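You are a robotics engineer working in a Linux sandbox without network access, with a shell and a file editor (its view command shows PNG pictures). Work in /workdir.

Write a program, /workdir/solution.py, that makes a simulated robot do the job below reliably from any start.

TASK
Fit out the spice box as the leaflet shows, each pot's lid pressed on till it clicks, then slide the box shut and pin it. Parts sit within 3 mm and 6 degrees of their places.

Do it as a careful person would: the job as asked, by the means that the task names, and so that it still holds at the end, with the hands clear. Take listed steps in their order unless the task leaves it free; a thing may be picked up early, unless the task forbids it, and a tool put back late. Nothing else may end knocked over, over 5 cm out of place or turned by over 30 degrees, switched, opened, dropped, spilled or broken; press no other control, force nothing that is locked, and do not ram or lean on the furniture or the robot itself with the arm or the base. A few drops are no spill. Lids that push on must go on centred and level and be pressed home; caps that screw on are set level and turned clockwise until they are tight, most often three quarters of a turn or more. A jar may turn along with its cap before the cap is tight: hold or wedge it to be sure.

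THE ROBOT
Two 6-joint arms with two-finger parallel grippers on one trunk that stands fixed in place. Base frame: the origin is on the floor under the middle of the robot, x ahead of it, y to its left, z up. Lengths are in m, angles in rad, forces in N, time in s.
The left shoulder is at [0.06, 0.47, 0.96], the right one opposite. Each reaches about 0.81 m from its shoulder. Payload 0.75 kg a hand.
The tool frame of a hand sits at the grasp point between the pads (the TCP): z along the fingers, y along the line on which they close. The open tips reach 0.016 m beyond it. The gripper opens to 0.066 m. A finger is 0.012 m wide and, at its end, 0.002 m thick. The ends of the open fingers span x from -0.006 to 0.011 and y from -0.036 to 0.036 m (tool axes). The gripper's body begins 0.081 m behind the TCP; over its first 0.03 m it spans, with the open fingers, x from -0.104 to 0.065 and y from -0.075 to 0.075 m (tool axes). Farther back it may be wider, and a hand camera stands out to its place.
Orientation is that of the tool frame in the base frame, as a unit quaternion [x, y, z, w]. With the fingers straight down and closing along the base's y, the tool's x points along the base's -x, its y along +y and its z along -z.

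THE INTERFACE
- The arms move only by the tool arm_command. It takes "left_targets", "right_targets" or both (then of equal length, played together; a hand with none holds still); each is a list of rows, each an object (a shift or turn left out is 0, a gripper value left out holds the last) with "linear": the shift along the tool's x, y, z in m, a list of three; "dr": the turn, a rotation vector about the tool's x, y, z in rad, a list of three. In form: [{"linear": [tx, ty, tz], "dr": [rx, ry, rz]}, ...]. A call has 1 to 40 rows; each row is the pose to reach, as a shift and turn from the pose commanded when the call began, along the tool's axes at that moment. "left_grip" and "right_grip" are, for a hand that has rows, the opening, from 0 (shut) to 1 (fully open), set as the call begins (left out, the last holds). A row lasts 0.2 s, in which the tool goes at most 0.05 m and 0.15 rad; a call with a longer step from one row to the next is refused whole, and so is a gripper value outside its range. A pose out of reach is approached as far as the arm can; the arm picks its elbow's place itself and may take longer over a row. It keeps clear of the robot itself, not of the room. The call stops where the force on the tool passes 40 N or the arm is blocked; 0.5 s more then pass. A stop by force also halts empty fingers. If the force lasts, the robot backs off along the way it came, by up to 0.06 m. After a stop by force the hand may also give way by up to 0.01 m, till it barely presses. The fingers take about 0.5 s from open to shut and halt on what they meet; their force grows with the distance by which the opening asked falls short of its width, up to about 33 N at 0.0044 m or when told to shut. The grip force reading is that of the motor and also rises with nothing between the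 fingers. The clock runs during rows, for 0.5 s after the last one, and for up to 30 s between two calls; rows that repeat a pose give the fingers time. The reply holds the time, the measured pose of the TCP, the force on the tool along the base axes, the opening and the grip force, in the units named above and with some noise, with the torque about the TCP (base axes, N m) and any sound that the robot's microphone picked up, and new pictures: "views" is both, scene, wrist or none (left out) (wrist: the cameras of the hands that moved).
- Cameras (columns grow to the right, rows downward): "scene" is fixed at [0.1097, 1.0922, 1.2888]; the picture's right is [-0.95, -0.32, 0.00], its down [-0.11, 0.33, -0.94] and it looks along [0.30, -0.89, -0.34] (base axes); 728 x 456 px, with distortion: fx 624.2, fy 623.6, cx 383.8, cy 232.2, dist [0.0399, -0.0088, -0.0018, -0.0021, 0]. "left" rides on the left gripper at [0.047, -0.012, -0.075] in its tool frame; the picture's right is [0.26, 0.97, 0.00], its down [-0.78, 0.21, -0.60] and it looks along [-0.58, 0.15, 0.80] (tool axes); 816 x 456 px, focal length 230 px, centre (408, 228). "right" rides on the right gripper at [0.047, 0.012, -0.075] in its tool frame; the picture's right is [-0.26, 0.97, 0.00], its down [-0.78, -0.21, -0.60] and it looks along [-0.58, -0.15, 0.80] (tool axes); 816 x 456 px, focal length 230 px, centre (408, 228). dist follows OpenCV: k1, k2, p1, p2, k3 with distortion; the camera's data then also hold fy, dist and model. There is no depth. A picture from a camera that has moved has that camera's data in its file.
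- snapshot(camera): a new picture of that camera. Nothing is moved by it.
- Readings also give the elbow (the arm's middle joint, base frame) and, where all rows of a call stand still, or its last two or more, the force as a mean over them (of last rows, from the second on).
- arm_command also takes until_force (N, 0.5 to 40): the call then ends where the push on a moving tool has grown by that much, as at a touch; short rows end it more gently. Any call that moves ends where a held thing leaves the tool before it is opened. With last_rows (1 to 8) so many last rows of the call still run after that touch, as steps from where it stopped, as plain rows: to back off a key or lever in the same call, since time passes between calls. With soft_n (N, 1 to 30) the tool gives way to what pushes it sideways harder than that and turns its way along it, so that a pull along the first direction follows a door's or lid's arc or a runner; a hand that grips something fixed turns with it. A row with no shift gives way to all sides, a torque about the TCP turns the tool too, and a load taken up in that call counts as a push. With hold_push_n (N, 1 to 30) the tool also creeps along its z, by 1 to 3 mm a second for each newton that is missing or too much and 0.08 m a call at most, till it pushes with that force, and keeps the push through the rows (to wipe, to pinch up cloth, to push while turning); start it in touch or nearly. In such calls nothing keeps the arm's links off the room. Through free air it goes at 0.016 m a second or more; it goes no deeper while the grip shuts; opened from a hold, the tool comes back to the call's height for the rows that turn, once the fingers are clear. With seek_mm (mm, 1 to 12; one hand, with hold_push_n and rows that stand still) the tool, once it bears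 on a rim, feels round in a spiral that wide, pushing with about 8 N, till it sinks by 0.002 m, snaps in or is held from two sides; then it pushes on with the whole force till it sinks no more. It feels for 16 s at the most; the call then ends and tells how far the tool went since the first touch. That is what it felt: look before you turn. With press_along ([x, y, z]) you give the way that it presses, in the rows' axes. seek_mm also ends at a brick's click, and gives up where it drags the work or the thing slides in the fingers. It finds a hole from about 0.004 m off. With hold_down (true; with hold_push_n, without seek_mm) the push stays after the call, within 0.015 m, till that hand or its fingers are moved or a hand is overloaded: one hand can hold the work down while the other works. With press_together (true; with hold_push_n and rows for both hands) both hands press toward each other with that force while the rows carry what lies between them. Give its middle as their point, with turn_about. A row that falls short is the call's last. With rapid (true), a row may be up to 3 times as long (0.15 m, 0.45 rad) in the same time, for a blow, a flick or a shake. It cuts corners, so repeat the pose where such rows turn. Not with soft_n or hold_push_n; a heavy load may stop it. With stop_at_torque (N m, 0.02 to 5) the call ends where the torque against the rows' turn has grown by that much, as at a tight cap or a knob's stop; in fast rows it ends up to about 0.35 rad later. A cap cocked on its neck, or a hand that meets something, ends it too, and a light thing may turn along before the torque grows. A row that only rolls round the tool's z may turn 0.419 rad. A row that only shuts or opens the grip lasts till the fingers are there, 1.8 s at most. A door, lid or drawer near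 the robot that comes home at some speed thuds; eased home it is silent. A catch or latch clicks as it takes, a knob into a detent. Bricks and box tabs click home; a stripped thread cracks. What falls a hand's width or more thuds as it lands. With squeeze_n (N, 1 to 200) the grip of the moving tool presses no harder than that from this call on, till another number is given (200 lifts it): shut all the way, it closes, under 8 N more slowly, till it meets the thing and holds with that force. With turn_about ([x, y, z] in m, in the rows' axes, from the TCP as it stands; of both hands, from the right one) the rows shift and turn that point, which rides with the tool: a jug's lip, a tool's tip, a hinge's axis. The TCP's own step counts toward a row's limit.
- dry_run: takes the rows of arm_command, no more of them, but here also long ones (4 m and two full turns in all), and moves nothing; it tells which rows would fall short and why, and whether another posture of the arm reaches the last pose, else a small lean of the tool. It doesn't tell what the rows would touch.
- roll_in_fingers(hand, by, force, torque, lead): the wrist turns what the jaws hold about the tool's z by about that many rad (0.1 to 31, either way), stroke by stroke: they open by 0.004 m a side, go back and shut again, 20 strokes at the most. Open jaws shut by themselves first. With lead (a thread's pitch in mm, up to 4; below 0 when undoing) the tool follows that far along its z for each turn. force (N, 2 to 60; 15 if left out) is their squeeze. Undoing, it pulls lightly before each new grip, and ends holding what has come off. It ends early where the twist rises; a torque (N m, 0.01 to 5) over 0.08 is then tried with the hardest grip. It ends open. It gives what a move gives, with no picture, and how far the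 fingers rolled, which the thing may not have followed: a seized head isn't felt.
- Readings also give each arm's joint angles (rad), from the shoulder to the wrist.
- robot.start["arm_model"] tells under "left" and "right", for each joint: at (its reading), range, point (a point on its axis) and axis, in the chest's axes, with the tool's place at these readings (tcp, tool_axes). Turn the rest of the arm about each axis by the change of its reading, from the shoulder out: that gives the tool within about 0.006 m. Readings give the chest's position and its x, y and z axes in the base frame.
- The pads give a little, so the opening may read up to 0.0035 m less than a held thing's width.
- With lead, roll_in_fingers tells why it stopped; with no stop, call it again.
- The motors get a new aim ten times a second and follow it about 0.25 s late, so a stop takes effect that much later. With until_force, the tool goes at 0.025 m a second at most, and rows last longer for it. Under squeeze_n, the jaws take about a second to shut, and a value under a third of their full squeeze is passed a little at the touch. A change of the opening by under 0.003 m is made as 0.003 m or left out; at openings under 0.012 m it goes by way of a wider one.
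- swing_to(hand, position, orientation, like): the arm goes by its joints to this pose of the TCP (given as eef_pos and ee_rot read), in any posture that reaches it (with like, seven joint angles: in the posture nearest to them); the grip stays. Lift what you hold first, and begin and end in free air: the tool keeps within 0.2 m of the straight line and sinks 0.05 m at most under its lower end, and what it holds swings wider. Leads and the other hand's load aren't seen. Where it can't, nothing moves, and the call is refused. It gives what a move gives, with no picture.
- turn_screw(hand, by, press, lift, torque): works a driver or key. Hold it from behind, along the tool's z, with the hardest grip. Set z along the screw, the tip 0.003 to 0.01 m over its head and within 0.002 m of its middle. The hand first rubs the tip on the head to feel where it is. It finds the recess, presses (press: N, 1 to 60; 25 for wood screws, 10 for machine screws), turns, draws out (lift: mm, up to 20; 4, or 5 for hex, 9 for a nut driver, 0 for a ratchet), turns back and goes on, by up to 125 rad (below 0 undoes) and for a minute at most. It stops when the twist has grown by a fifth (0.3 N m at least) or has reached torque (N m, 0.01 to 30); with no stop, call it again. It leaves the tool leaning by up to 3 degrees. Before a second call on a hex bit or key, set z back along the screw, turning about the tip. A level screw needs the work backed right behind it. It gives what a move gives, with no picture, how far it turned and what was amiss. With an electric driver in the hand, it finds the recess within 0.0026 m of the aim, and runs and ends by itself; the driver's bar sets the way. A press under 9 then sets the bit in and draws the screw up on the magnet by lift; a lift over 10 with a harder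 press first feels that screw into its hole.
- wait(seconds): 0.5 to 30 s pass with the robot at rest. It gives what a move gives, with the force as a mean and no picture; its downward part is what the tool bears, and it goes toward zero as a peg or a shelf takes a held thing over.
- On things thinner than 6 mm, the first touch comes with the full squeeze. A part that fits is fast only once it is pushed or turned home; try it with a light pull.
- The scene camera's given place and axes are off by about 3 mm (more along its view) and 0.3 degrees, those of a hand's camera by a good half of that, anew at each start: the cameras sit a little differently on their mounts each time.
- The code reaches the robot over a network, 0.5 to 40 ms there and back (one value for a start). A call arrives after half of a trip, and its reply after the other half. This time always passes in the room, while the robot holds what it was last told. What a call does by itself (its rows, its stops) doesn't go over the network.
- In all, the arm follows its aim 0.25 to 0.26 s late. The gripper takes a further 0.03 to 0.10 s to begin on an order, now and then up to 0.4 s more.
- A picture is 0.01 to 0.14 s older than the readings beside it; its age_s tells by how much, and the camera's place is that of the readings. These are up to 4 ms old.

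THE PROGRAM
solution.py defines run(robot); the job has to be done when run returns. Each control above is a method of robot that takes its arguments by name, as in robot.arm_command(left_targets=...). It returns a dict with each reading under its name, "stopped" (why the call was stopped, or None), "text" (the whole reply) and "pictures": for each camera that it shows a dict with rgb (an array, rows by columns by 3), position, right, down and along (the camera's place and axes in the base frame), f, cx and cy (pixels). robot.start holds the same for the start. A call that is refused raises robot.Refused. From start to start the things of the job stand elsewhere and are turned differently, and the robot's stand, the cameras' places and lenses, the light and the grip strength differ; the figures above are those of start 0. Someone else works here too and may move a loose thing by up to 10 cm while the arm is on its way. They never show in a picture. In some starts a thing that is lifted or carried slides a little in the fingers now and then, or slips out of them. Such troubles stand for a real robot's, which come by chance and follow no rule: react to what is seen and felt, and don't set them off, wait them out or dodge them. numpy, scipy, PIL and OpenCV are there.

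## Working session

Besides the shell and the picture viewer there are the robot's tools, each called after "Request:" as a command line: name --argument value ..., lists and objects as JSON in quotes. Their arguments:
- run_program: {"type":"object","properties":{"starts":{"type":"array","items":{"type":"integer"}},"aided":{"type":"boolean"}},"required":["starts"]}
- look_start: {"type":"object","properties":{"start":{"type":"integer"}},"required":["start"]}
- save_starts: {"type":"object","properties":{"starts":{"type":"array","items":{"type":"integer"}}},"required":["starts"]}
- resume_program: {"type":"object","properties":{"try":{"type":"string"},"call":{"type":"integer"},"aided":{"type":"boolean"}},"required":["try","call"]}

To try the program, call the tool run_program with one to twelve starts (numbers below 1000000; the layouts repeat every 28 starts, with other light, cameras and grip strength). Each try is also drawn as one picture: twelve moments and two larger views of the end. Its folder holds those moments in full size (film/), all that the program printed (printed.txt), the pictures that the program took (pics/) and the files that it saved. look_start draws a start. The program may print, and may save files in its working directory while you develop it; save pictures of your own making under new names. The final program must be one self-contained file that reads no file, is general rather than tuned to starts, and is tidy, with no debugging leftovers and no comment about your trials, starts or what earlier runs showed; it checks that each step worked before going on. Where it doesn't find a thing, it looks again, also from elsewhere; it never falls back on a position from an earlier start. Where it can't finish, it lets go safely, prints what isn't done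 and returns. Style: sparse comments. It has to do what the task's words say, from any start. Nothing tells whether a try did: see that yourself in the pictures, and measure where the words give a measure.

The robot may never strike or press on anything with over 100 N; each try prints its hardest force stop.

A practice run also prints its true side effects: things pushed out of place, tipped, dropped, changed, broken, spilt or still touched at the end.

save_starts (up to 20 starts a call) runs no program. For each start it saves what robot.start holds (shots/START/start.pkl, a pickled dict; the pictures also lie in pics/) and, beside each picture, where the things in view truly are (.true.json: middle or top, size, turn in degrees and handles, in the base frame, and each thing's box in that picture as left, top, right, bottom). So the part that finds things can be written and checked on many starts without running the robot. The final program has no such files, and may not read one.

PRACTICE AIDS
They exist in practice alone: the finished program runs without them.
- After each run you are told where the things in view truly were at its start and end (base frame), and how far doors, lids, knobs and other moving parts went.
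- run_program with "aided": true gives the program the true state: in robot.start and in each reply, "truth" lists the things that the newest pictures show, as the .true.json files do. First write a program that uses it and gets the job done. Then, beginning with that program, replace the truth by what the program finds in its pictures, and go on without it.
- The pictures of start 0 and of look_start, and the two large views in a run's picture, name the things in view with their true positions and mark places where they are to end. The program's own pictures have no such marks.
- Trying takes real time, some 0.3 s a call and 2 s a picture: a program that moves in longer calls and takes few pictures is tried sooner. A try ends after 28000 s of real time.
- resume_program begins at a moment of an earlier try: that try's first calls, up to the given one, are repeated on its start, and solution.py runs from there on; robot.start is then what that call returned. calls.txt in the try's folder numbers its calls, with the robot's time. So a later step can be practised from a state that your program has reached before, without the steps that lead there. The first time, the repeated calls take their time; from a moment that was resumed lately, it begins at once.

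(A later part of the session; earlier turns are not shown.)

```bash
cd /workdir && cat src/30_arm.py
```

```text
# ---------------------------------------------------------------- arms

DOWN = np.diag([-1.0, 1.0, -1.0])
FLANGE = np.array([[0.0, 0.0, 1.0], [0.0, 1.0, 0.0], [-1.0, 0.0, 0.0]])
MAX_GAP = 0.066
STIFFNESS = np.array([43.0, 265.0, 227.0, 10.4, 37.0, 10.4])
FRICTION = np.array([0.005, 0.0115, 0.008, 0.002, 0.0015, 0.005])
HEAVY = np.array([False, True, True, False, False, False])


class Trouble(Exception):
    """A step did not work out as planned."""


def pointing(yaw, lean=0.0):
    """Fingers down, leaning towards the heading `yaw`, with the camera behind them."""
    return rot((0, 0, yaw)) @ rot((0, -lean, 0)) @ DOWN


class Arm:
    """One arm. Joint vectors are waist, shoulder, elbow, roll, pitch, spin."""

    def __init__(self, robot, name):
        self.robot, self.name = robot, name
        start = robot.start
        model = start["arm_model"][name]
        points = np.array(model["point"])
        upper = points[3] - points[1]
        self.shoulder = np.array(start["chest position"]) + points[1]
        self.upper = np.linalg.norm(upper)
        self.fore = np.linalg.norm(points[5] - points[3])
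        self.hand = np.linalg.norm(model["tcp"] - points[5])
        self.crook = np.arctan2(np.hypot(*upper[:2]), upper[2]) - model["at"][1]
        self.low, self.high = np.array(model["range"])[[0, 1, 3, 4, 5, 6]].T + [[0.1], [-0.1]]
        self.high[1], self.low[2], self.low[4] = self.high[1] + 0.05, self.crook + 0.3, 0.3
        self.offset = np.zeros(6)
        self.mount = MOUNTS[name]
        self.table_tone = np.array([0.06, -0.22, 5.1])
        self.held = self.hold = self.taken = self.origin = None
        self.heard = 0
        self.read(start)
        self.sent = self.q - self.sag(self.q)
        self.synced = False

    def links(self, q):
        out = heading(q[0])
        slope = q[1] + q[2] - np.pi / 2
        elbow = self.shoulder + self.upper * (np.sin(q[1] + self.crook) * out + np.cos(q[1] + self.crook) * UP)
        wrist = elbow + self.fore * (np.cos(slope) * out - np.sin(slope) * UP)
        return elbow, wrist, rot((0, 0, q[0])) @ rot((0, slope, 0))

    def fk(self, q):
        _, wrist, R = self.links(q)
        R = R @ rot((q[3], 0, 0)) @ rot((0, q[4], 0)) @ rot((q[5], 0, 0)) @ FLANGE
        return frame(wrist + self.hand * R[:, 2], R)

    def ik(self, T):
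        """Joint vectors for one pose or an array of poses."""
        w = T[..., :3, 3] - self.hand * T[..., :3, 2] - self.shoulder
        a, b = self.upper, self.fore
        bend = np.arccos(np.clip(((w * w).sum(-1) - a * a - b * b) / (2 * a * b), -1, 1))
        waist = np.arctan2(w[..., 1], w[..., 0])
        lift = np.arctan2(np.hypot(w[..., 0], w[..., 1]), w[..., 2]) - np.arctan2(b * np.sin(bend), a + b * np.cos(bend))
        x, y, z = np.moveaxis(T[..., :3, :3] @ FLANGE.T, (-2, -1), (0, 1))
        x, y = np.cos(waist) * x + np.sin(waist) * y, np.cos(waist) * y - np.sin(waist) * x
        x, z = np.sin(lift + bend) * x + np.cos(lift + bend) * z, np.sin(lift + bend) * z - np.cos(lift + bend) * x
        return np.stack([waist, lift - self.crook, bend + self.crook, np.arctan2(y[0], -z[0]),
                         np.arccos(np.clip(x[0], -1, 1)), np.arctan2(x[1], x[2])], -1)

    def jacobian(self, q):
        elbow, wrist, R = self.links(q)
        T = self.fk(q)
        axes = np.array([UP, R[:, 1], R[:, 1], R[:, 0], R @ rot((q[3], 0, 0))[:, 1], T[:3, 2]])
        pivots = np.array([self.shoulder, self.shoulder, elbow, wrist, wrist, wrist])
        return np.vstack([np.cross(axes, T[:3, 3] - pivots).T, axes.T])

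    def room(self, T):
        """How far the joints stay from their limits at this pose (rad); below 0 is out of reach."""
        q = self.ik(T)
        return np.minimum(np.minimum(q, q - self.offset) - self.low, self.high - np.maximum(q, q - self.offset)).min(-1)

    def strain(self, T):
        """A cost for working at this pose and coming to it from above; infinite out of reach."""
        room = np.minimum(self.room(T), self.room(T + np.outer(np.r_[UP, 0], (0, 0, 0, 0.07))))
        q = self.ik(T)
        cost = 3 * np.maximum(0.4 - room, 0) + 30 * np.maximum(-room, 0) + 0.05 * np.abs(q[..., 5]) + 0.1 * np.abs(q[..., 3])
        return np.where(room > -0.035, cost, np.inf)

    def sag(self, q):
        elbow, wrist, _ = self.links(q)
        out = heading(q[0])
        return np.array([0, 0.041 * (wrist - self.shoulder) @ out, 0.033 * (wrist - elbow) @ out, 0, 0, 0])

    def read(self, reply):
        name = self.name
        self.q = self.ik(frame(reply[name + "_eef_pos"], Rotation.from_quat(reply[name + "_ee_rot"]).as_matrix()))
        self.gap = reply[name + "_finger_gap"]
        self.reply = reply

    def call(self, control, **arguments):
        try:
            self.read(getattr(self.robot, control)(**arguments))
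        except self.robot.Refused as refusal:
            self.synced = False
            raise Trouble(f"the {self.name} arm refused a move: {refusal}") from None
        self.heard += sum(self.reply["text"].count(sound) for sound in ("click", "snap"))

    @property
    def emptied(self):
        return self.held is not None and self.gap < 0.3 * self.hold.width

    @property
    def pose(self):
        return self.fk(self.q + self.offset)

    def sync(self):
        """Give the arm an absolute command, so that the commanded pose is known again."""
        aim = self.q - self.sag(self.q)
        T = self.fk(aim)
        self.call("swing_to", hand=self.name, position=T[:3, 3].tolist(), like=list(self.reply[self.name + "_joint angles"]),
                  orientation=Rotation.from_matrix(T[:3, :3]).as_quat().tolist())
        self.sent, self.synced = aim, True

    def send(self, aims, gap=None, **options):
        """Command a list of joint vectors, one a row."""
        if not self.synced:
            self.sync()
        if gap is not None:
            options[self.name + "_grip"] = float(np.clip(gap / MAX_GAP, 0, 1))
        for first in range(0, len(aims), 40):
            base = inv(self.fk(self.sent))
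            steps = [twist(base @ self.fk(q)) for q in aims[first:first + 40]]
            rows = [{"linear": d[:3].tolist(), "dr": d[3:].tolist()} for d in steps]
            self.call("arm_command", **{self.name + "_targets": rows}, **options)
            self.sent = aims[first:first + 40][-1]
            if self.reply["stopped"] or "out of reach" in self.reply["text"]:
                self.sent, self.synced = self.q - self.sag(self.q), False
                raise Trouble(f"the {self.name} arm was stopped: {self.reply['stopped'] or 'out of reach'}")
            if self.emptied:
                raise Trouble(f"the {self.held.name} slipped out")

    def grip(self, gap, rows=4, **options):
        self.send([self.sent] * rows, gap, **options)

    def look(self, gap=None):
        self.send([self.sent] * (1 if gap is None else 5), gap, views="wrist")
        return View(self, self.reply["pictures"][self.name]["rgb"])

    def route(self, A, B, step=0.03):
        """Joint vectors from pose A to pose B, turning about the vertical; None where there is no way."""
        turn = wrap(np.arctan2(B[1, 1], B[0, 1]) - np.arctan2(A[1, 1], A[0, 1]))
        wrists = [T[:3, 3] - self.hand * T[:3, 2] for T in (A, B)]
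        for turn in (turn, turn - np.copysign(2 * np.pi, turn)):
            tip = rotvec(A[:3, :3].T @ rot((0, 0, -turn)) @ B[:3, :3])
            length = np.linalg.norm(wrists[1] - wrists[0]) + self.hand * np.linalg.norm(tip)
            length += abs(turn) * self.hand * max(np.hypot(*A[:2, 2]), np.hypot(*B[:2, 2]))
            n = int(np.ceil(1.45 * max(length / step, (abs(turn) + np.linalg.norm(tip)) / 0.115))) + 1
            path = [self.ik(A)]
            for t in np.arange(1, n + 1) / n:
                t = t * t * (3 - 2 * t)
                R = rot((0, 0, t * turn)) @ A[:3, :3] @ rot(t * tip)
                p = (1 - t) * wrists[0] + t * wrists[1] + self.hand * R[:, 2]
                p[2] = (1 - t) * A[2, 3] + t * B[2, 3]
                q = self.ik(frame(p, R))
                over = np.maximum(self.low - 0.07 - q + self.offset, q - self.offset - self.high - 0.07)
                if np.abs(q - path[-1]).max() > 0.4 or over.max() > 0 or q[2] < self.crook + 0.1:
                    break
                path.append(q)
            else:
                return path[1:]
        return None

    def follow(self, path, gap=None):
        """Run along true joint vectors, leading each joint by its sag and its friction."""
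        lead = self.sent - self.q + self.sag(self.q)
        aims, last = [], self.q
        for q in path:
            q = q - self.offset
            moving = np.abs(q - last) > 0.003
            lead = np.where(moving, np.sign(q - last) * FRICTION, np.clip(lead, -FRICTION, FRICTION))
            last = np.where(moving, q, last)
            aims.append(q - self.sag(q) + lead)
        self.send(self.paced(aims), gap)

    def paced(self, aims):
        out, last = [], self.sent
        for q in aims:
            d = twist(inv(self.fk(last)) @ self.fk(q))
            n = int(1 + max(np.linalg.norm(d[:3]) / 0.045, np.linalg.norm(d[3:]) / 0.14))
            out += [last + (q - last) * k / n for k in range(1, n + 1)]
            last = q
        return out

    def move(self, T, gap=None, step=0.01):
        path = self.route(self.pose, T, step)
        if path is None:
            raise Trouble(f"no way for the {self.name} arm")
        self.follow(path, gap)

    def error(self, T):
        now = self.pose
        return np.r_[T[:3, 3] - now[:3, 3], rotvec(T[:3, :3] @ now[:3, :3].T)]

    def trim(self, T, side=0.7 * MM, height=1.5 * MM, turn=0.8 * DEG, point=(0, 0, 0)):
        """Work the hand on to a nearby pose against the joints' friction, measured at a point of the tool frame."""
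        scale = np.array([side, side, height, 1.5 * turn, 1.5 * turn, turn])
        weigh = np.eye(6)
        weigh[:3, 3:] = np.cross(np.eye(3), T[:3, :3] @ point).T
        weigh, effort = weigh / scale[:, None], 0
        for _ in range(4):
            e = weigh @ self.error(T)
            effort = effort + self.error(T)[:3]
            if np.abs(e).max() < 1 or np.linalg.norm(effort) > 0.015:
                break
            J = weigh @ self.jacobian(self.q + self.offset)
            step = np.zeros(6)
            step[~HEAVY] = np.linalg.lstsq(J[:, ~HEAVY], e, rcond=None)[0]
            if np.abs(e - J @ step).max() > 0.85:
                step = np.linalg.solve(J, e)
            lead = self.sent - self.q + self.sag(self.q)
            slack = np.maximum(0.85 * FRICTION - np.sign(step) * lead, 0)
            step = np.where(np.abs(step) > np.where(HEAVY, 0.0015, 0.0007), step + np.sign(step) * slack, 0)
            self.send(self.paced([self.sent + step * 0.7, self.sent + step]))

    def push(self, T, force, rows=4):
        """Lean on something with a force (base axes), as if the hand stood at the pose T."""
        q = self.ik(T)
        give = self.jacobian(q)[:3].T @ force / STIFFNESS
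        aim = q - self.offset - self.sag(q) + give + np.clip(3 * give, -FRICTION, FRICTION)
        self.send(self.paced([self.sent + (aim - self.sent) * k / rows for k in range(1, rows + 1)]))
```

```bash
cd /workdir && cat src/40_world.py
```

```text
# ---------------------------------------------------------------- what is where

STAND_HALF, STAND_SLOPE, STAND_SIZE = 0.21, 0.51, (0.2, 0.27)


def spread(*sigmas):
    return np.diag(np.square(sigmas))


class Thing:
    """A part. It lies on the table, sits in another part, or is held; `local` is its pose there."""

    def __init__(self, name, shape, rests=(np.eye(4),), turns=0, sides=1, least=0.55):
        self.name, self.shape, self.rests, self.turns, self.sides = name, shape, rests, turns, sides
        self.kind = " ".join(word for word in name.split() if word not in (*COLOURS, "lower", "upper"))
        self.rest = rests[0]
        self.place = self.holder = self.local = self.index = self.last = None
        self.trust, self.least = 0, least

    @property
    def known(self):
        return self.holder.known if isinstance(self.holder, Thing) else self.holder is not None or self.place is not None

    @property
    def pose(self):
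        if self.holder is not None:
            return self.holder.pose @ self.local
        if self.place is None:
            raise Trouble(f"the {self.name} is out of sight")
        return self.lying(self.place)

    def lying(self, place):
        return upright(place[0], place[1], TABLE, place[2]) @ self.rest

    def put_in(self, holder, local):
        self.holder, self.local, self.place = holder, local, None

    def lose(self):
        self.last = self.pose[:2, 3] if self.known else self.last
        self.holder = self.place = None

    def points(self, pose=None):
        return apply(self.pose if pose is None else pose, self.shape.points)


class World:
    """A Kalman filter over the arms' joint errors and the places of the things on the table."""

    def __init__(self, arms, things):
        self.arms, self.things = arms, things
        self.stand, self.corner = upright(0.6, -0.1, TABLE), np.array([0.4, -0.4])
        for k, arm in enumerate(arms):
            arm.index, arm.seen_at = slice(6 * k, 6 * k + 6), arm.q
        for k, thing in enumerate(things):
            thing.index = slice(12 + 3 * k, 15 + 3 * k)
        self.cov = np.zeros((12 + 3 * len(things),) * 2)
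        for arm in arms:
            self.doubt(arm, 0.006, 0.055)

    def doubt(self, arm, shift, turn):
        undo = np.linalg.inv(arm.jacobian(arm.q))
        self.cov[arm.index, arm.index] += undo @ spread(*[shift] * 3, *[turn] * 3) @ undo.T + shift ** 2 * np.eye(6)

    def loosen(self, thing, shift, turn):
        self.cov[thing.index, thing.index] += spread(shift, shift, turn if thing.turns else 0)

    def lay(self, thing, place, shift, turn, rest=None):
        thing.place, thing.holder = np.array(place) * (1.0, 1.0, bool(thing.turns)), None
        thing.rest = thing.rest if rest is None else rest
        self.cov[thing.index], self.cov[:, thing.index] = 0, 0
        self.loosen(thing, shift, turn)

    def occluders(self, view, but):
        back = inv(view.camera)
        return [(t.shape, back @ t.pose) for t in self.things if t.known and t is not but]

    def relative(self, view, thing):
        """The thing's pose in the camera frame, and its derivative by the filter's state."""
        T, arm = thing.pose, view.arm
        J = arm.jacobian(view.q + arm.offset)
        G = np.zeros((6, len(self.cov)))
        G[:, arm.index] = -J
        G[:3, arm.index] -= np.cross(J[3:].T, T[:3, 3] - arm.fk(view.q + arm.offset)[:3, 3]).T
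        G[:2, thing.index] = np.c_[np.eye(2), np.cross(UP, T[:3, 3] - thing.place)[:2]]
        G[5, thing.index.stop - 1] = 1
        return inv(view.camera) @ T, np.vstack([T[:3, :3].T @ G[:3], T[:3, :3].T @ G[3:]])

    def misfit(self, X, shape):
        """Covariance of the errors in one picture that don't average out."""
        middle = apply(X, shape.middle)
        far, size = np.linalg.norm(middle), np.linalg.norm(shape.high - shape.low)
        ray, pixel = X[:3, :3].T @ unit(middle), far / FOCAL
        C = spread(*[0.2 * MM + 0.3 * pixel] * 3, *[0.002 + 0.8 * pixel / size] * 3)
        C[:3, :3] += np.outer(ray, ray) * (far * (0.003 + 0.9 * pixel / size)) ** 2
        return C

    def absorb(self, view, thing, match):
        soften = np.linalg.inv(np.eye(6) + match.info @ self.misfit(match.X, thing.shape))
        info, gone = soften @ match.info, 0
        for _ in range(3):
            X, G = self.relative(view, thing)
            gain = self.cov @ G.T @ np.linalg.inv(np.eye(6) + info @ G @ self.cov @ G.T)
            total = gain @ (soften @ match.pull + info @ (np.dot(G, gone + np.zeros(len(self.cov))) - twist(inv(match.X) @ X)))
            for arm in self.arms:
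                arm.offset = arm.offset + (total - gone)[arm.index]
            for other in self.things:
                if other.place is not None:
                    other.place = other.place + (total - gone)[other.index]
            gone = total
        self.cov = self.cov - gain @ info @ G @ self.cov
        self.cov = (self.cov + self.cov.T) / 2

    def in_view(self, view, thing):
        """The share of the thing's edges that this picture should show."""
        X = inv(view.camera) @ thing.pose
        if np.linalg.norm(X[:3, 3]) > 0.5:
            return 0.0
        P, _, sure = thing.shape.edges(inv(X)[:3, 3])
        return view.visible(X, P[sure], self.occluders(view, thing)).mean()

    def track(self, view, thing):
        """Look for a thing at the place where it should be, or a little beside it if it was pushed."""
        X, G = self.relative(view, thing)
        prior, others = G @ self.cov @ G.T, self.occluders(view, thing)
        if np.sqrt(np.trace(prior[:2, :2])) > 0.035 * np.linalg.norm(X[:3, 3]) + 0.003:
            return self.search(view, thing)
        prior += self.misfit(X, thing.shape)
        match = view.fit(thing.shape, X, prior, others)
        shove = np.zeros(3)
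        if match.quality < 0.8 and match.seen > 0.3:
            own = G[:, thing.index] * (0.005, 0.005, 0.05 * bool(thing.turns))
            pushed = view.fit(thing.shape, X, prior + own @ own.T, others)
            if pushed.quality > max(match.quality + 0.1, thing.least):
                match, shove = pushed, (0.005, 0.05)
        likeness = view.likeness(thing.shape, match.X, others)
        if hasattr(self, "note") and (np.linalg.norm(X[:3, 3]) < 0.17 and (match.quality < 0.7 or likeness < 0.5) or any(shove)): self.note("  track", thing.name, f"q {match.quality:.2f} seen {match.seen:.2f} like {likeness:.2f}", any(shove) and twist(inv(X) @ match.X) * 1000)
        if match.seen > 0.12 and (match.quality > 0.7 or match.quality > 0.5 and likeness > 0.5):
            self.loosen(thing, *shove[:2])
            self.absorb(view, thing, match)
            return True
        return False

    def candidates(self, view, thing, rest):
        """Places on the table at which the picture has roughly the thing's colours and edges."""
        shape, back = thing.shape, inv(view.camera)
        colour, skin = next(iter(shape.skin.items()))
        size, skin = np.linalg.norm(shape.high - shape.low), apply(rest, skin)
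        cell = 0.006 if size > 0.1 else 0.0025
        grid = np.stack(np.meshgrid(np.arange(0.26, 0.86, cell), np.arange(-0.66, 0.6, cell),
                                    TABLE + skin[:, 2].mean()), -1)[:, :, 0]
        C = apply(back, grid)
        heat = lookup(view.colour(colour), project(C)) * view.shows(C) * (np.linalg.norm(C, axis=2) < 0.5)
        heat[heat > 0.1] *= view.visible(back, grid[heat > 0.1], self.occluders(view, thing), -4 * MM)
        heat = cv2.GaussianBlur(np.float32(heat * (heat > 0.1)), (0, 0), 0.7 * np.sqrt(skin.var(0).sum()) / cell)
        tops = np.argwhere((heat == cv2.dilate(heat, np.ones((7, 7)))) & (heat > 0.025))
        steps = 7 if thing.turns else 13
        offsets = np.array(spots(*[np.arange(-steps, steps + 1) * cell] * 2, 0))
        yaws = np.arange(thing.turns or 1) * 2 * np.pi / (thing.turns or 1)
        found = []
        for top in sorted(map(tuple, tops), key=lambda top: -heat[top])[:5]:
            for yaw in yaws:
                middle = grid[top] - rot((0, 0, yaw)) @ skin.mean(0)
                X = back @ upright(*middle, yaw) @ rest
                shifts = (offsets @ back[:3, :3].T)[:, None]
                P, T, sure = shape.edges(inv(X)[:3, 3])
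                keep = np.flatnonzero(sure)[::1 + sure.sum() // 80]
                normal = image_motion(X[:3, :3], apply(X, P[keep]), T[keep] @ X[:3, :3].T)[0]
                bins = np.rint(np.arctan2(normal[:, 1], normal[:, 0]) * 8 / np.pi).astype(int) % 8
                C = apply(X, P[keep]) + shifts
                ok = view.shows(C)
                edges = lookup(view.contrast(), project(C))[:, np.arange(len(keep)), bins]
                score = (edges * ok).sum(1) / (ok.sum(1) + 0.3 * len(keep))
                for name, P in shape.skin.items():
                    C = apply(X, P) + shifts
                    score *= np.minimum(0.25 + lookup(view.colour(name), project(C)).mean(1) * 1.5, 1)
                k = score.argmax()
                found.append((score[k], np.r_[(middle + offsets[k])[:2], yaw]))
        best = []
        for score, place in sorted(found, key=lambda entry: -entry[0]):
            if score > 0.15 and all(np.hypot(*(place - other)[:2]) > size / 3 or abs(wrap((place - other)[2])) > 0.6 for other in best):
                best.append(place)
        return best[:6]

    def attempt(self, view, thing, rest, place):
        """Fit the thing at a place; None unless it is convincing."""
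        before = thing.place, thing.rest, thing.holder, self.cov.copy()
        self.lay(thing, place, 0.03, 0.09, rest)
        X, G = self.relative(view, thing)
        prior, ray = G @ self.cov @ G.T, X[:3, :3].T @ unit(apply(X, thing.shape.middle))
        bearing = (np.eye(3) - np.outer(ray, ray)) @ np.c_[np.eye(3), np.cross(thing.shape.middle, np.eye(3))]
        prior -= prior @ bearing.T @ np.linalg.solve(bearing @ prior @ bearing.T + 0.004 ** 2 * np.eye(3), bearing @ prior)
        others = self.occluders(view, thing)
        match = view.fit(thing.shape, X, prior + self.misfit(X, thing.shape), others)
        if hasattr(self, "spy"): self.spy(view, thing, match)
        good = (match.seen > 0.6 and match.quality > thing.least and not self.crowded(thing)
                and view.likeness(thing.shape, match.X, others) > 0.5 and self.halo(view, thing, match) < 0.3)
        thing.place, thing.rest, thing.holder, self.cov = before
        base = view.camera @ match.X @ inv(rest)
        return (match, rest, np.r_[base[:2, 3], yaw_of(base)]) if good else None

    def search(self, view, thing):
        """Look for a thing anywhere in the picture."""
        found = [self.attempt(view, thing, rest, place) for rest in thing.rests for place in self.candidates(view, thing, rest)]
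        found = sorted(filter(None, found), key=lambda entry: -entry[0].quality)
        if not found:
            return False
        match, rest, place = found[0]
        for k in range(1, thing.sides):
            other = self.attempt(view, thing, rest, found[0][2] + (0, 0, 2 * np.pi * k / thing.sides))
            if other and other[0].quality > match.quality:
                match, rest, place = other
        if thing.place is None or rest is not thing.rest or not self.expected(view, thing, match):
            self.lay(thing, place, 0.03, 0.5, rest)
        self.absorb(view, thing, match)
        return True

    def expected(self, view, thing, match):
        X, G = self.relative(view, thing)
        d = twist(inv(X) @ match.X)
        n = 6 if thing.turns else 3
        return d[:n] @ np.linalg.solve((G @ self.cov @ G.T + 4 * self.misfit(X, thing.shape))[:n, :n], d[:n]) < 20

    def halo(self, view, thing, match):
        """How much of the thing's colour lies just outside its outline."""
        def hull(shape, X):
            return cv2.convexHull(np.int32(np.clip(project(apply(X, shape.points)), -2000, 2000)))

        ring = np.zeros(view.free.shape, np.uint8)
        cv2.polylines(ring, [hull(thing.shape, match.X)], True, 1, 13)
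        for shape, X in [(thing.shape, match.X), *self.occluders(view, thing)]:
            if apply(X, shape.points)[:, 2].min() > 0.01:
                cv2.polylines(ring, [hull(shape, X)], True, 0, 5)
                cv2.fillConvexPoly(ring, hull(shape, X), 0)
        ring &= view.free
        return (view.colour(next(iter(thing.shape.skin))) * ring).sum() / (ring.sum() + 1)

    def crowded(self, thing):
        """Whether a larger thing lies at this thing's place."""
        for other in self.things:
            if other.place is not None and other is not thing and other.shape.radius >= thing.shape.radius:
                P = apply(inv(other.pose), apply(thing.pose, thing.shape.middle))
                if (np.abs(P - other.shape.middle) < (other.shape.high - other.shape.low) / 2).all():
                    return True
        return False

    def line_score(self, views, P, along):
        """How clearly the pictures show edges through each set of points P (sets, points, 3)."""
        total = count = 0
        for view in views:
            back = inv(view.camera)
            C = apply(back, P)
            ok = view.shows(C) & (np.linalg.norm(C, axis=-1) < 0.5)
            d = project(C + 0.001 * along @ back[:3, :3].T) - project(C)
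            bins = np.rint(np.arctan2(d[..., 0], -d[..., 1]) * 8 / np.pi).astype(int) % 8
            total = total + (np.take_along_axis(lookup(view.contrast(), project(C)), bins[..., None], -1)[..., 0] * ok).sum(1)
            count = count + ok.sum(1)
        return total / (count + 0.3 * P.shape[1])

    def find_furniture(self, views):
        """The table's near right corner, and the foot of the leaflet's stand."""
        outermost = np.vstack([t.points() for t in self.things if t.known]).min(0)
        for k, first, run in ((0, 0.2, np.arange(-0.45, 0.3, 0.012)), (1, -0.7, np.arange(0.38, 0.62, 0.008))):
            across, along = np.eye(3)[[k, 1 - k]]
            tried = np.arange(first, outermost[k] - 0.004, 0.002)
            P = [np.outer(run - run.mean(), along + slant * across) + run.mean() * along + at * across + TABLE * UP
                 for at in tried for slant in np.linspace(-0.02, 0.02, 7)]
            score = self.line_score(views, np.array(P), along)
            self.corner[k] = tried[score.argmax() // 7] if score.max() > 0.35 else outermost[k]
        slope = np.array([STAND_SLOPE, 0, 1])
        sheet = np.array(spots((0,), np.linspace(-0.19, 0.19, 12), 0) + [h * slope + (0, y, 0) for h in np.arange(0.01, 0.09, 0.015) for y in (-STAND_HALF, STAND_HALF)])
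        along = np.array([(0, 1, 0)] * 12 + [unit(slope)] * 12)
        shifts = np.array(spots(np.arange(0.56, 0.8, 0.004), np.arange(-0.3, 0.1, 0.005), TABLE))
        best = 0
        for yaw in np.arange(-12, 13, 1.5) * DEG:
            R = rot((0, 0, yaw))
            score = self.line_score(views, sheet @ R.T + shifts[:, None], along @ R.T)
            if score.max() > best:
                best, self.stand = score.max(), upright(*shifts[score.argmax()], yaw)
        return best

    def clearance(self, P, ignore=(), sideways=1.0):
        """How near the points come to the stand or to any thing."""
        x, y, z = apply(inv(self.stand), P).T
        gap = np.max([0.89 * (STAND_SLOPE * z - x), np.abs(y) - STAND_HALF, x - STAND_SIZE[0], z - STAND_SIZE[1]], 0).min() - 0.008
        low, high = P.min(0), P.max(0)
        for thing in self.things:
            if thing.known and thing not in ignore:
                T = thing.pose
                if np.linalg.norm(T[:3, 3] - np.clip(T[:3, 3], low, high)) < thing.shape.radius + 0.08:
                    gap = min(gap, thing.shape.distance(apply(inv(T), P), sideways))
        return gap

    def on_table(self, P):
        """How far sets of points keep from the table's near and right edges."""
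        return (P[..., :2] - self.corner).min((-1, -2))

    def observe(self, view, seek=()):
        """Update from one picture; returns the things that it showed. Those to seek are searched for anywhere in it."""
        arm = view.arm
        moved = np.linalg.norm(view.q - arm.seen_at)
        self.cov[arm.index, arm.index] += np.eye(6) * (0.0008 ** 2 + 0.002 ** 2 * moved)
        arm.seen_at, seen = view.q, []
        for thing in self.things:
            share = self.in_view(view, thing) if thing.place is not None else 0
            if share > 0.15 and not self.crowded(thing) and self.track(view, thing):
                thing.trust = min(thing.trust + 1, 3)
            elif thing.holder is not None:
                continue
            elif (share > 0.8 or thing in seek) and self.search(view, thing):
                thing.trust = 1
            else:
                thing.trust -= int(share > 0.8 or thing.place is not None and self.crowded(thing))
                if thing.trust <= 0:
                    thing.lose()
                continue
            seen.append(thing)
        return seen + [t for t in seek if isinstance(t.holder, Thing) and t.holder in seen and self.locate(view, t)]

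    def locate(self, view, thing):
        """Measure where a part sits in its holder."""
        X, others = inv(view.camera) @ thing.pose, self.occluders(view, thing)
        match = view.fit(thing.shape, X, spread(2.5 * MM, 2.5 * MM, 0.4 * MM, 0.006, 0.006, 0.01 * bool(thing.turns)), others)
        if hasattr(self, "note"): self.note("locate", thing.name, f"q {match.quality:.2f} seen {match.seen:.2f} like {view.likeness(thing.shape, match.X, others):.2f}", twist(inv(X) @ match.X) * 1000)
        if match.quality > 0.55 and match.seen > 0.2:
            thing.local = thing.local @ inv(X) @ match.X
            return True
        return False


def footprint(P, step=0.012):
    """Points on and within the outline that the points P have from above."""
    hull = cv2.convexHull(np.float32(P[:, :2]))[:, 0]
    hull = np.vstack([hull, hull[:1]])
    way = np.r_[0, np.cumsum(np.linalg.norm(np.diff(hull, axis=0), axis=1))]
    at = np.linspace(0, way[-1], int(way[-1] / step) + 1, endpoint=False)
    rim = np.c_[np.interp(at, way, hull[:, 0]), np.interp(at, way, hull[:, 1]), 0 * at]
    return np.vstack([rim, (rim[::3] + rim.mean(0)) / 2, rim.mean(0)])


def placed(poses, P):
    return P @ np.swapaxes(poses[..., :3, :3], -1, -2) + poses[..., None, :3, 3]


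def distance_from(outline, P):
    """How far sets of points keep from the outline that some other points have from above."""
    origin, cell = np.array([0.1, -0.85]), 0.002
    free = np.ones((800, 450), np.uint8)
    cv2.fillConvexPoly(free, cv2.convexHull(np.int32(np.rint((outline[:, :2] - origin) / cell))), 0)
    return lookup(cv2.distanceTransform(free, cv2.DIST_L2, 5) * cell, (P[..., :2] - origin) / cell).min(-1)


COLOUR_CELLS = {"red": (-1, 1), "yellow": (1, 1), "green": (-1, -1), "blue": (1, -1)}
PIN_LYING = frame((-0.0225, 0, 0.007), rot((0, np.pi / 2, 0)))


def make_things():
    things = [Thing("box", box_shape(), turns=36, sides=4, least=0.76), Thing("rack", rack_shape(True), turns=36, least=0.7),
              Thing("sliding lid", cover_shape(), turns=36)]
    things += [Thing(f"{colour} pot", pot_shape(colour)) for colour in COLOUR_CELLS]
    things += [Thing(f"{colour} pot lid", lid_shape(colour)) for colour in COLOUR_CELLS]
    things += [Thing("pin", pin_shape(), [PIN_LYING], turns=24, sides=2)]
    racked = frame((0, 0, 0.006))
    return things + [Thing(f"{name} divider", divider_shape(name == "lower"), [racked], turns=36) for name in ("lower", "upper")]
```

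```bash
cd /workdir && cat src/50_hands.py src/55_room.py
```

```text
# ---------------------------------------------------------------- looking, taking and putting

PAD = np.array([3, 0, 13]) * MM
HOVER = 0.04
TURNS = np.array([upright(0, 0, 0, k * np.pi / 12) for k in range(24)])
LOOKOUTS = [(0.35, 0.1, 0), (0.42, 0.1, 0.25), (0.52, 0.15, 0.4), (0.55, 0.42, 0.4), (0.43, 0.42, 0.25), (0.33, 0.33, 0)]

Way = namedtuple("Way", "cost arm grip turn")


def above(T, height):
    return T + np.outer(np.r_[UP, 0], (0, 0, 0, height))


def within(A, B, shift, turn):
    d = twist(inv(A) @ B)
    return np.linalg.norm(d[:3]) < shift and np.linalg.norm(d[3:]) < turn


def between_pads(T, deeper=True):
    """The part of a small motion in the tool frame that the shut jaws allow."""
    return frame(PAD) @ nudge(twist(frame(-PAD) @ T @ frame(PAD)) * (1, 0, deeper, 0, 1, 0)) @ frame(-PAD)


class Grip:
    """A hand pose in a thing's frame; `turns` are the thing's poses that come to the same hold.

    Lengths in mm: the width held, the openings to come and to go with, and the room that the hand needs.
    """

    def __init__(self, point, yaw, lean, width, opening, release, cost=0.0, rest=np.eye(4), tight=2.5, turns=TURNS[:1]):
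        R = pointing(yaw, lean)
        self.tool, self.turns = inv(rest) @ frame(np.array(point) * MM - R @ PAD, R), turns
        self.width, self.opening, self.release, self.tight = np.array([width, opening, release, tight]) * MM
        self.cost = cost + abs(lean)


class Hands:
    def __init__(self, robot):
        self.robot = robot
        self.left, self.right = self.arms = [Arm(robot, "left"), Arm(robot, "right")]
        self.world = World(self.arms, make_things())
        self.things = {thing.name: thing for thing in self.world.things}

    def side(self, arm):
        return 1 if arm is self.left else -1

    def family(self, thing):
        return [t for t in self.world.things if thing and (t is thing or t.holder is thing)]

    def travel(self, arm, goal, gap=None):
        """Take the hand to a pose, only as high over the things as it must go."""
        start, load = arm.pose, self.family(arm.held)
        P = hand_points(round(max(arm.gap, gap or 0), 3))
        if arm.held:
            P = np.vstack([P, arm.held.points(arm.held.local)])
        floor = TABLE + 0.035 * any(not t.known for t in self.world.things)
        middle = (start[:3, 3] + goal[:3, 3]) / 2
        back = 0.3 * (arm.shoulder - middle) * (1, 1, 0) + middle
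        ahead = pointing(np.arctan2(*(back - arm.shoulder)[1::-1]))
        for z in np.arange(min(start[2, 3], goal[2, 3], 1.0), 1.01, 0.015):
            ends = [above(T, max(z - T[2, 3], 0)) for T in (start, goal)]
            for via in ([], *([frame((*back[:2], z), R)] for R in (start[:3, :3], goal[:3, :3], ahead))):
                poses = [start, ends[0], *via, ends[1], goal]
                legs = [arm.route(A, B) if np.abs(A - B).max() > 1e-6 else [] for A, B in zip(poses, poses[1:])]
                if all(leg is not None for leg in legs):
                    sweep = (apply(arm.fk(q), P) for leg in legs[1:-1] for q in leg)
                    if all(min(Q[:, 2].min() - floor, self.world.clearance(Q, load, 0.5)) > 0.011 for Q in sweep):
                        return arm.follow([q for leg in legs for q in leg], gap)
        raise Trouble(f"no free way for the {arm.name} arm")

    def park(self, arm):
        rest = frame((0.24, 0.52 * self.side(arm), 0.98), pointing(0))
        if np.linalg.norm(arm.error(rest)[:3]) > 0.05:
            self.travel(arm, rest)

    def use(self, arm):
        self.park(self.right if arm is self.left else self.left)

    def look(self, arm, seek=(), gap=None):
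        view = arm.look(gap)
        view.felt = arm.held and self.feel(view)
        view.seen = self.world.observe(view, seek)
        return view

    def feel(self, view):
        """Measure how the held thing sits in the fingers."""
        arm, thing = view.arm, view.arm.held
        lever = np.eye(6)
        lever[:3, 3:] = np.cross(apply(inv(arm.taken), PAD), np.eye(3)).T
        lever = lever @ np.kron(np.eye(2), arm.taken[:3, :3].T)
        deep = 0.2 if thing.kind == "divider" else 1.0  # its height can't be told from its edges
        plays = spread(1.2 * MM, 0.5 * MM, 1.2 * MM * deep, 0.012, 0.03, 0.012), spread(5 * MM, 0.8 * MM, 5 * MM * deep, 0.012, 0.15, 0.012)
        others = self.world.occluders(view, thing)
        firm, slid = (view.fit(thing.shape, inv(arm.mount) @ arm.taken, lever @ play @ lever.T, others) for play in plays)
        for match in (firm, slid):
            match.quality *= np.abs(rotvec(arm.mount @ match.X @ inv(arm.taken))[::2]).max() < 0.06
        match = slid if slid.quality > firm.quality + 0.06 else firm
        self.note(f"feel {thing.name} q {firm.quality:.2f} {slid.quality:.2f} seen {match.seen:.2f} gap {arm.gap * 1000:.1f}", twist(frame(-PAD) @ arm.mount @ match.X @ arm.hold.tool @ frame(PAD)) * 1000)
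        if match.quality > 0.55:
            thing.local = arm.mount @ match.X
            arm.taken = between_pads(thing.local @ inv(arm.taken), match is slid) @ arm.taken
        return match.quality > 0.55

    def survey(self):
        """Calibrate the cameras and find the things."""
        world, views = self.world, []
        wanted = [thing for thing in world.things if "divider" not in thing.name]
        for arm in (self.right, self.left):
            self.use(arm)
            for k, (x, y, lean) in enumerate(LOOKOUTS):
                self.travel(arm, frame((x, y * self.side(arm), 0.97), pointing(0, lean)))
                if k == 0:
                    calibrate_camera(arm, [(arm.look(gap).rgb, arm.gap) for gap in (MAX_GAP, 0.045, 0.03)])
                for gap in sorted((0.005, MAX_GAP), key=lambda gap: abs(gap - arm.gap)):
                    views.append(self.look(arm, [t for t in wanted if not t.known], gap))
                    views[-1].cache.clear()
        for arm in self.arms:
            world.doubt(arm, 0.002, 0.012)
        for thing in wanted:
            world.loosen(thing, 0.003, 0.02)
        for view in views:
            world.observe(view, [t for t in wanted if not t.known])
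            view.cache.clear()
        world.find_furniture(views[::2])

    def inspect(self, point, seek):
        """Look at a point of the table, each time from a somewhat different side."""
        holding = [arm for arm in self.arms if arm.held]
        aim = np.array([-0.09, 0, 0.12 + 0.05 * bool(holding) + RNG.uniform(0, 0.03)])
        options = []
        for arm in holding or self.arms:
            for yaw in np.arange(12) * np.pi / 6:
                for R in (pointing(yaw, lean) for lean in (0, 0.25, 0.5)):
                    T = frame(np.r_[point, TABLE + 0.02] - R @ aim, R)
                    options.append((arm.strain(T) + np.hypot(*R[:2, 2]) + RNG.uniform(0, 0.8), arm, T))
        for cost, arm, T in sorted(options, key=lambda option: option[0]):
            if cost < np.inf and self.world.clearance(apply(T, hand_points(MAX_GAP)), self.family(arm.held)) > 0.02:
                self.use(arm)
                self.travel(arm, T, None if holding else MAX_GAP)
                return self.look(arm, seek).seen
        return []

    def find(self, thing):
        """Look for a thing, first round the place where it was, then all over the table."""
        last = thing.pose[:2, 3] if thing.known else thing.last
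        points = [] if last is None else [last + RNG.normal(0, 0.015 * k, 2) for k in range(4)]
        points += [(x, y) for x in (0.42, 0.64) for y in np.linspace(-0.48, 0.36, 5)[::1 if x < 0.5 else -1]]
        for k, point in enumerate(points):
            if k == 4:
                thing.lose()
            if thing in self.inspect(point, [thing] + [t for t in self.world.things if not t.known and t is not thing]):
                return
        raise Trouble(f"the {thing.name} is nowhere to be seen")

    def best_pose(self, grip, poses, costs, gap, ignore, limit=np.inf):
        """Of some poses of a thing, the cheapest at which the hand has room with this grip: its cost and number."""
        best = None
        for k in np.argsort(costs)[:60]:
            if costs[k] >= limit:
                break
            Q = apply(poses[k] @ grip.tool, hand_points(gap))
            if Q[:, 2].min() < TABLE + 1 * MM:
                continue
            room = self.world.clearance(np.vstack([Q + h * UP for h in (0, 0.02, 0.05)]), ignore)
            if room > grip.tight and costs[k] + 100 * max(0.01 - room, 0) < limit:
                limit, best = costs[k] + 100 * max(0.01 - room, 0), k
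        return limit, best

    def ways(self, thing, grips, arms, ignore=(), spare=1.5):
        """The ways to take a thing where it lies, from the cheapest to those that cost `spare` more."""
        options = [(arm.strain(thing.pose @ grip.turns @ grip.tool) + grip.cost, arm, grip) for arm in arms for grip in grips]
        ways, limit = [], np.inf
        for costs, arm, grip in sorted(options, key=lambda option: option[0].min()):
            cost, k = self.best_pose(grip, thing.pose @ grip.turns, costs, grip.opening, [*self.family(thing), *ignore], limit)
            if k is not None:
                ways.append(Way(cost, arm, grip, grip.turns[k]))
                limit = min(limit, cost + spare)
        return sorted(ways, key=lambda way: way.cost)

    def plan(self, thing, ways, goals, costs=0.0):
        """The cheapest of the ways to get a thing to one of the goals: the way, and the goal's number."""
        limit, best = np.inf, (None, None)
        for way in ways:
            total = way.cost + costs + way.arm.strain(goals @ way.grip.tool)
            limit, k = self.best_pose(way.grip, goals, total, way.grip.release, self.family(thing), limit)
            best = best if k is None else (way, k)
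        return best

    def take(self, thing, way):
        """Pick a thing up; False if it is not where it was thought to be."""
        arm, grip, planned = way.arm, way.grip, thing.pose
        self.use(arm)
        self.travel(arm, above(planned @ way.turn @ grip.tool, HOVER), grip.opening)
        for height in (0.018, 0.0):
            seen = thing in self.look(arm, [thing]).seen
            self.note("take", thing.name, seen, twist(inv(planned) @ thing.pose) * 1000 if thing.known else None)
            if not (thing.known and (seen or height == 0) and within(planned, thing.pose, 0.007, 0.12)):
                arm.move(above(arm.pose, 0.02))
                if not seen:
                    self.find(thing)
                return False
            T = above(thing.pose @ way.turn @ grip.tool, height)
            arm.move(T, step=0.007)
            if arm.error(T)[2] < -0.006:
                raise Trouble(f"the fingers came down on something at the {thing.name}")
            arm.trim(T, height=(1 if height == 0 else 3) * MM)
        self.note("err", arm.error(T) * 1000)
        arm.taken = between_pads(inv(arm.pose) @ thing.pose @ way.turn @ grip.tool) @ inv(grip.tool)
        arm.grip(0, 5)
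        self.note("gap", round(arm.gap * 1000, 1), arm.error(T) * 1000)
        if not max(0.3 * grip.width, grip.width - 4.5 * MM) < arm.gap < grip.width + 2.5 * MM:
            arm.grip(grip.opening)
            raise Trouble(f"the fingers did not close on the {thing.name} as they should")
        arm.origin = thing.pose @ way.turn, thing.holder
        thing.put_in(arm, arm.taken)
        arm.held, arm.hold = thing, grip
        return True

    def hand_for(self, arm, T, height=0.0):
        """The hand's pose that holds the thing this high above the pose T."""
        return above(T, height) @ inv(arm.held.local)

    def steer(self, arm, T, lead=(0, 0, 0), **tolerances):
        """Move the held thing to a nearby pose; its point `lead` matters most. False if it comes down on something."""
        goal = self.hand_for(arm, T)
        arm.move(goal, step=0.007)
        if arm.error(goal)[2] < -0.005:
            return False
        arm.trim(goal, point=apply(arm.held.local, lead), **tolerances)
        return True

    def lift(self, arm):
        arm.move(above(arm.pose, 0.022))
        self.look(arm)

    def let_go(self, arm, holder=None):
        thing, T = arm.held, arm.held.pose
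        arm.held, thing.trust = None, 2
        if holder:
            thing.put_in(holder, inv(holder.pose) @ T)
        else:
            thing.rest = thing.rests[0]
            base = T @ inv(thing.rest)
            self.world.lay(thing, (*base[:2, 3], yaw_of(base)), 0.002, 0.04)
        arm.grip(arm.hold.release, 5)
        arm.move(above(arm.pose, HOVER), step=0.015)

    def put_down(self, arm, T, holder=None):
        self.travel(arm, self.hand_for(arm, T, 0.025))
        for attempt in range(5):
            self.look(arm)
            aim = shifted(T, attempt * 0.6 * MM * heading(2.4 * attempt))
            self.steer(arm, above(aim, 0.014), side=(0.5 if arm.held.kind == "divider" else 1.5) * MM, height=3 * MM)
            goal = self.hand_for(arm, aim, -0.001)
            arm.move(goal, step=0.005)
            if arm.error(goal)[2] > -0.007:
                break
            self.note("put_down stuck", arm.error(goal) * 1000)
        self.let_go(arm, holder)

    def put_back(self, arm):
        arm.move(above(arm.pose, 0.03))
        self.look(arm)
        self.put_down(arm, *arm.origin)

    def note(self, *words):
        pass
# ---------------------------------------------------------------- making room

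LEANS = (0, 0.15, 0.3, 0.45, 0.6, 0.75, 0.9, 1.0)
FLIPS = (0, np.pi)


def pin_grip(flip, lean, roll=0.0, aside=0.0, skew=None):
    """A grip on the lying pin's head, rolled about it or off centre (mm); or on its shaft, which the jaws then turn by `skew`."""
    if skew is None:
        turn = frame((0, aside * MM, 0), rot((0, 0, roll)))
        return Grip((15.5, 0, 8.3), flip, lean, 14, 28, 22, 2 * abs(roll) + abs(aside) / 5, PIN_LYING, -2 if aside else 2, turn[None])
    pivot = inv(PIN_LYING) @ frame((-6 * MM, 0, 0))
    turn = pivot @ upright(0, 0, 0, skew) @ inv(pivot)
    return Grip((-6, 0, 6.5), flip, lean, 5.8, 18 + 24 * abs(skew), 14, 1 + abs(skew), PIN_LYING, 2, turn[None])


# Grips to carry each kind of thing with.
CARRY = {
    "box": [Grip(point, yaw + flip, lean, 9, 30, 22) for flip in FLIPS for lean in LEANS[:5]
            for point, yaw in [((x, y, 50), 0) for x in (-22, 17) for y in (-66.5, 66.5)] + [((-69, y, 50), np.pi / 2) for y in (-20, 20)]],
    "sliding lid": [Grip((64, 0, 10 + 4 * lean), side * np.pi / 2, lean, 14, 30, 24) for side in (-1, 1) for lean in LEANS[:6]],
    "pot": [Grip((0, 0, 17), 0, lean, 50, 66, 62, turns=TURNS) for lean in LEANS],
    "pot lid": [Grip((0, 0, 13 + 3 * np.cos(lean) + 5 * np.sin(lean)), 0, lean, 14, 30, 20, tight=1.5, turns=TURNS) for lean in LEANS],
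    "pin": [pin_grip(flip, lean, *way) for lean in LEANS for flip in FLIPS
            for way in [(roll, aside) for roll in (0, -0.1, 0.1, -0.22, 0.22) for aside in (0, -6.5, 6.5)]
            + [(0, 0, skew) for skew in (-0.7, -0.35, 0, 0.35, 0.7)]]}


class Mover(Hands):
    """Rearranges the loose things on the table."""

    def loose(self):
        return [t for t in self.world.things if t.kind in CARRY and t.place is not None]

    def zone(self, thing, height):
        """Points of a thing, and those of the hand that will come for it, up to a height above the table."""
        P = [thing.points()]
        if thing.kind in CARRY and thing.kind != "box":
            for way in self.ways(thing, CARRY[thing.kind], self.arms, self.loose(), 0)[:1]:
                P.append(apply(thing.pose @ way.turn @ way.grip.tool, hand_points(way.grip.opening)))
        P = np.vstack(P)
        return P[(P[:, 2] < TABLE + height) | (np.arange(len(P)) < len(thing.shape.points))]

    def relocate(self, thing, merit, extra=np.zeros((0, 3)), reserved=None, gain=0.3):
        """Carry a thing to the spot that `merit` finds cheapest, or first something that lies there; False if nothing is gained.

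        extra are points in the thing's frame that need room as well; reserved are points on the table to keep away from.
        """
        world, rest = self.world, thing.rests[0]
        xs, ys = np.arange(world.corner[0] + 0.03, 0.68, 0.018), np.arange(world.corner[1] + 0.03, 0.42, 0.018)
        bases = (np.array([upright(x, y, TABLE) for x in xs for y in ys])[:, None] @ TURNS[:24 if thing.turns else 1]).reshape(-1, 4, 4)
        inside = world.on_table(placed(bases, footprint(thing.points(rest), 0.02)))
        bases = np.vstack([[thing.pose @ inv(thing.rest)], bases[inside > 0.012]])
        costs = merit(bases @ rest) + np.r_[0, (5 if thing.turns else 15) * np.maximum(0.06 - inside[inside > 0.012], 0)]
        keep = np.union1d(0, np.argsort(costs + np.linalg.norm(bases[:, :3, 3] - bases[0, :3, 3], axis=1))[:6000])
        bases, costs = bases[keep], costs[keep]

        own = footprint(np.vstack([thing.points(rest), apply(rest, extra)]))
        P, height = placed(bases, own), thing.points(rest)[:, 2].max() + 0.01
        others = [t for t in world.things if t.place is not None and t is not thing]
        fixed = [apply(world.stand, spots((-0.01, STAND_SIZE[0]), (-STAND_HALF, STAND_HALF), 0))] + [reserved] * (reserved is not None)
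        gaps = np.array([distance_from(outline, P) for outline in [self.zone(t, height) for t in others] + fixed])
        crowding = np.where(gaps > 0.008, 25 * np.maximum(0.03 - gaps, 0), np.inf)
        movable = [t for t in others if t.kind in CARRY and t.kind != "box" and reserved is None]
        present = costs[0] + crowding[:, 0].sum()
        if np.isfinite(present) and present < (costs + np.minimum(crowding, 2.0).sum(0)).min() + gain:
            return False

        ways = self.ways(thing, CARRY[thing.kind], self.arms, spare=2.5)
        if not ways:
            return self.unblock(thing)
        goals = bases[:, None] @ TURNS[:1 if thing.turns else 24:2] @ rest
        costs = costs + np.linalg.norm(bases[:, :3, 3] - bases[0, :3, 3], axis=1)
        carry = np.min([way.cost + way.arm.strain(goals @ way.grip.tool).min(1) for way in ways[:24]], 0)
        while True:
            price = np.array([2.0 if t in movable else np.inf for t in others] + [np.inf] * len(fixed))[:, None]
            total = costs + np.minimum(crowding, price).sum(0)
            total[(total > present - gain) | (np.arange(len(total)) == 0)] = np.inf
            best = (total + carry).argmin()
            offenders = [t for t, cost in zip(others, crowding[:, best]) if cost > 2.0]
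            if not offenders or np.isinf(total[best]):
                break
            if self.stow(offenders[0], P[best]):
                return True
            movable.remove(offenders[0])
        total[np.isinf(crowding).any(0)] = np.inf
        some = np.argsort(total + carry)[:300]
        goals = goals[some].reshape(-1, 4, 4)
        way, k = self.plan(thing, ways, goals, np.repeat(total[some], len(goals) // len(some)))
        self.note("relocate", thing.name, "present %.2f" % present, way and (way.arm.name, round(way.cost, 2), round(way.grip.cost, 2), twist(goals[k] @ inv(rest))[[0, 1, 5]] * 1000, "total %.2f" % total[some][k * len(some) // len(goals)]))
        if way and self.take(thing, way):
            self.lift(way.arm)
            self.put_down(way.arm, goals[k])
        return way is not None

    def ease(self, poses, grips, arms):
        """How hard it is to take a thing at these poses; beyond reach it grows with the distance."""
        cost = np.min([arm.strain(poses[:, None] @ grip.turns[::3] @ grip.tool).min(1) + grip.cost for arm in arms for grip in grips], 0)
        far = np.min([np.linalg.norm(poses[:, :2, 3] - arm.shoulder[:2], axis=1) for arm in arms], 0)
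        return np.where(np.isfinite(cost), 2 * cost, 20 * far)

    def stow(self, thing, reserved):
        """Move a thing out of the way."""
        grips = [grip for grip in CARRY[thing.kind] if grip.cost < 0.5]
        arms = [self.right] if thing.turns else self.arms
        return self.relocate(thing, lambda poses: self.ease(poses, grips, arms) / 2, reserved=reserved)

    def unblock(self, thing):
        """Move a neighbour that keeps the hand from a thing."""
        others = [t for t in self.loose() if t is not thing and t not in self.waiting]
        for way in self.ways(thing, CARRY[thing.kind], self.arms, others, 0)[:1]:
            Q = apply(thing.pose @ way.turn @ way.grip.tool, hand_points(way.grip.opening))
            for other in sorted(others, key=lambda t: t.shape.distance(apply(inv(t.pose), Q)))[:2]:
                self.waiting.append(thing)
                try:
                    if self.stow(other, np.vstack([thing.points(), Q[Q[:, 2] < other.points()[:, 2].max() + 0.01]])):
                        return True
                finally:
                    self.waiting.pop()
        return False
```

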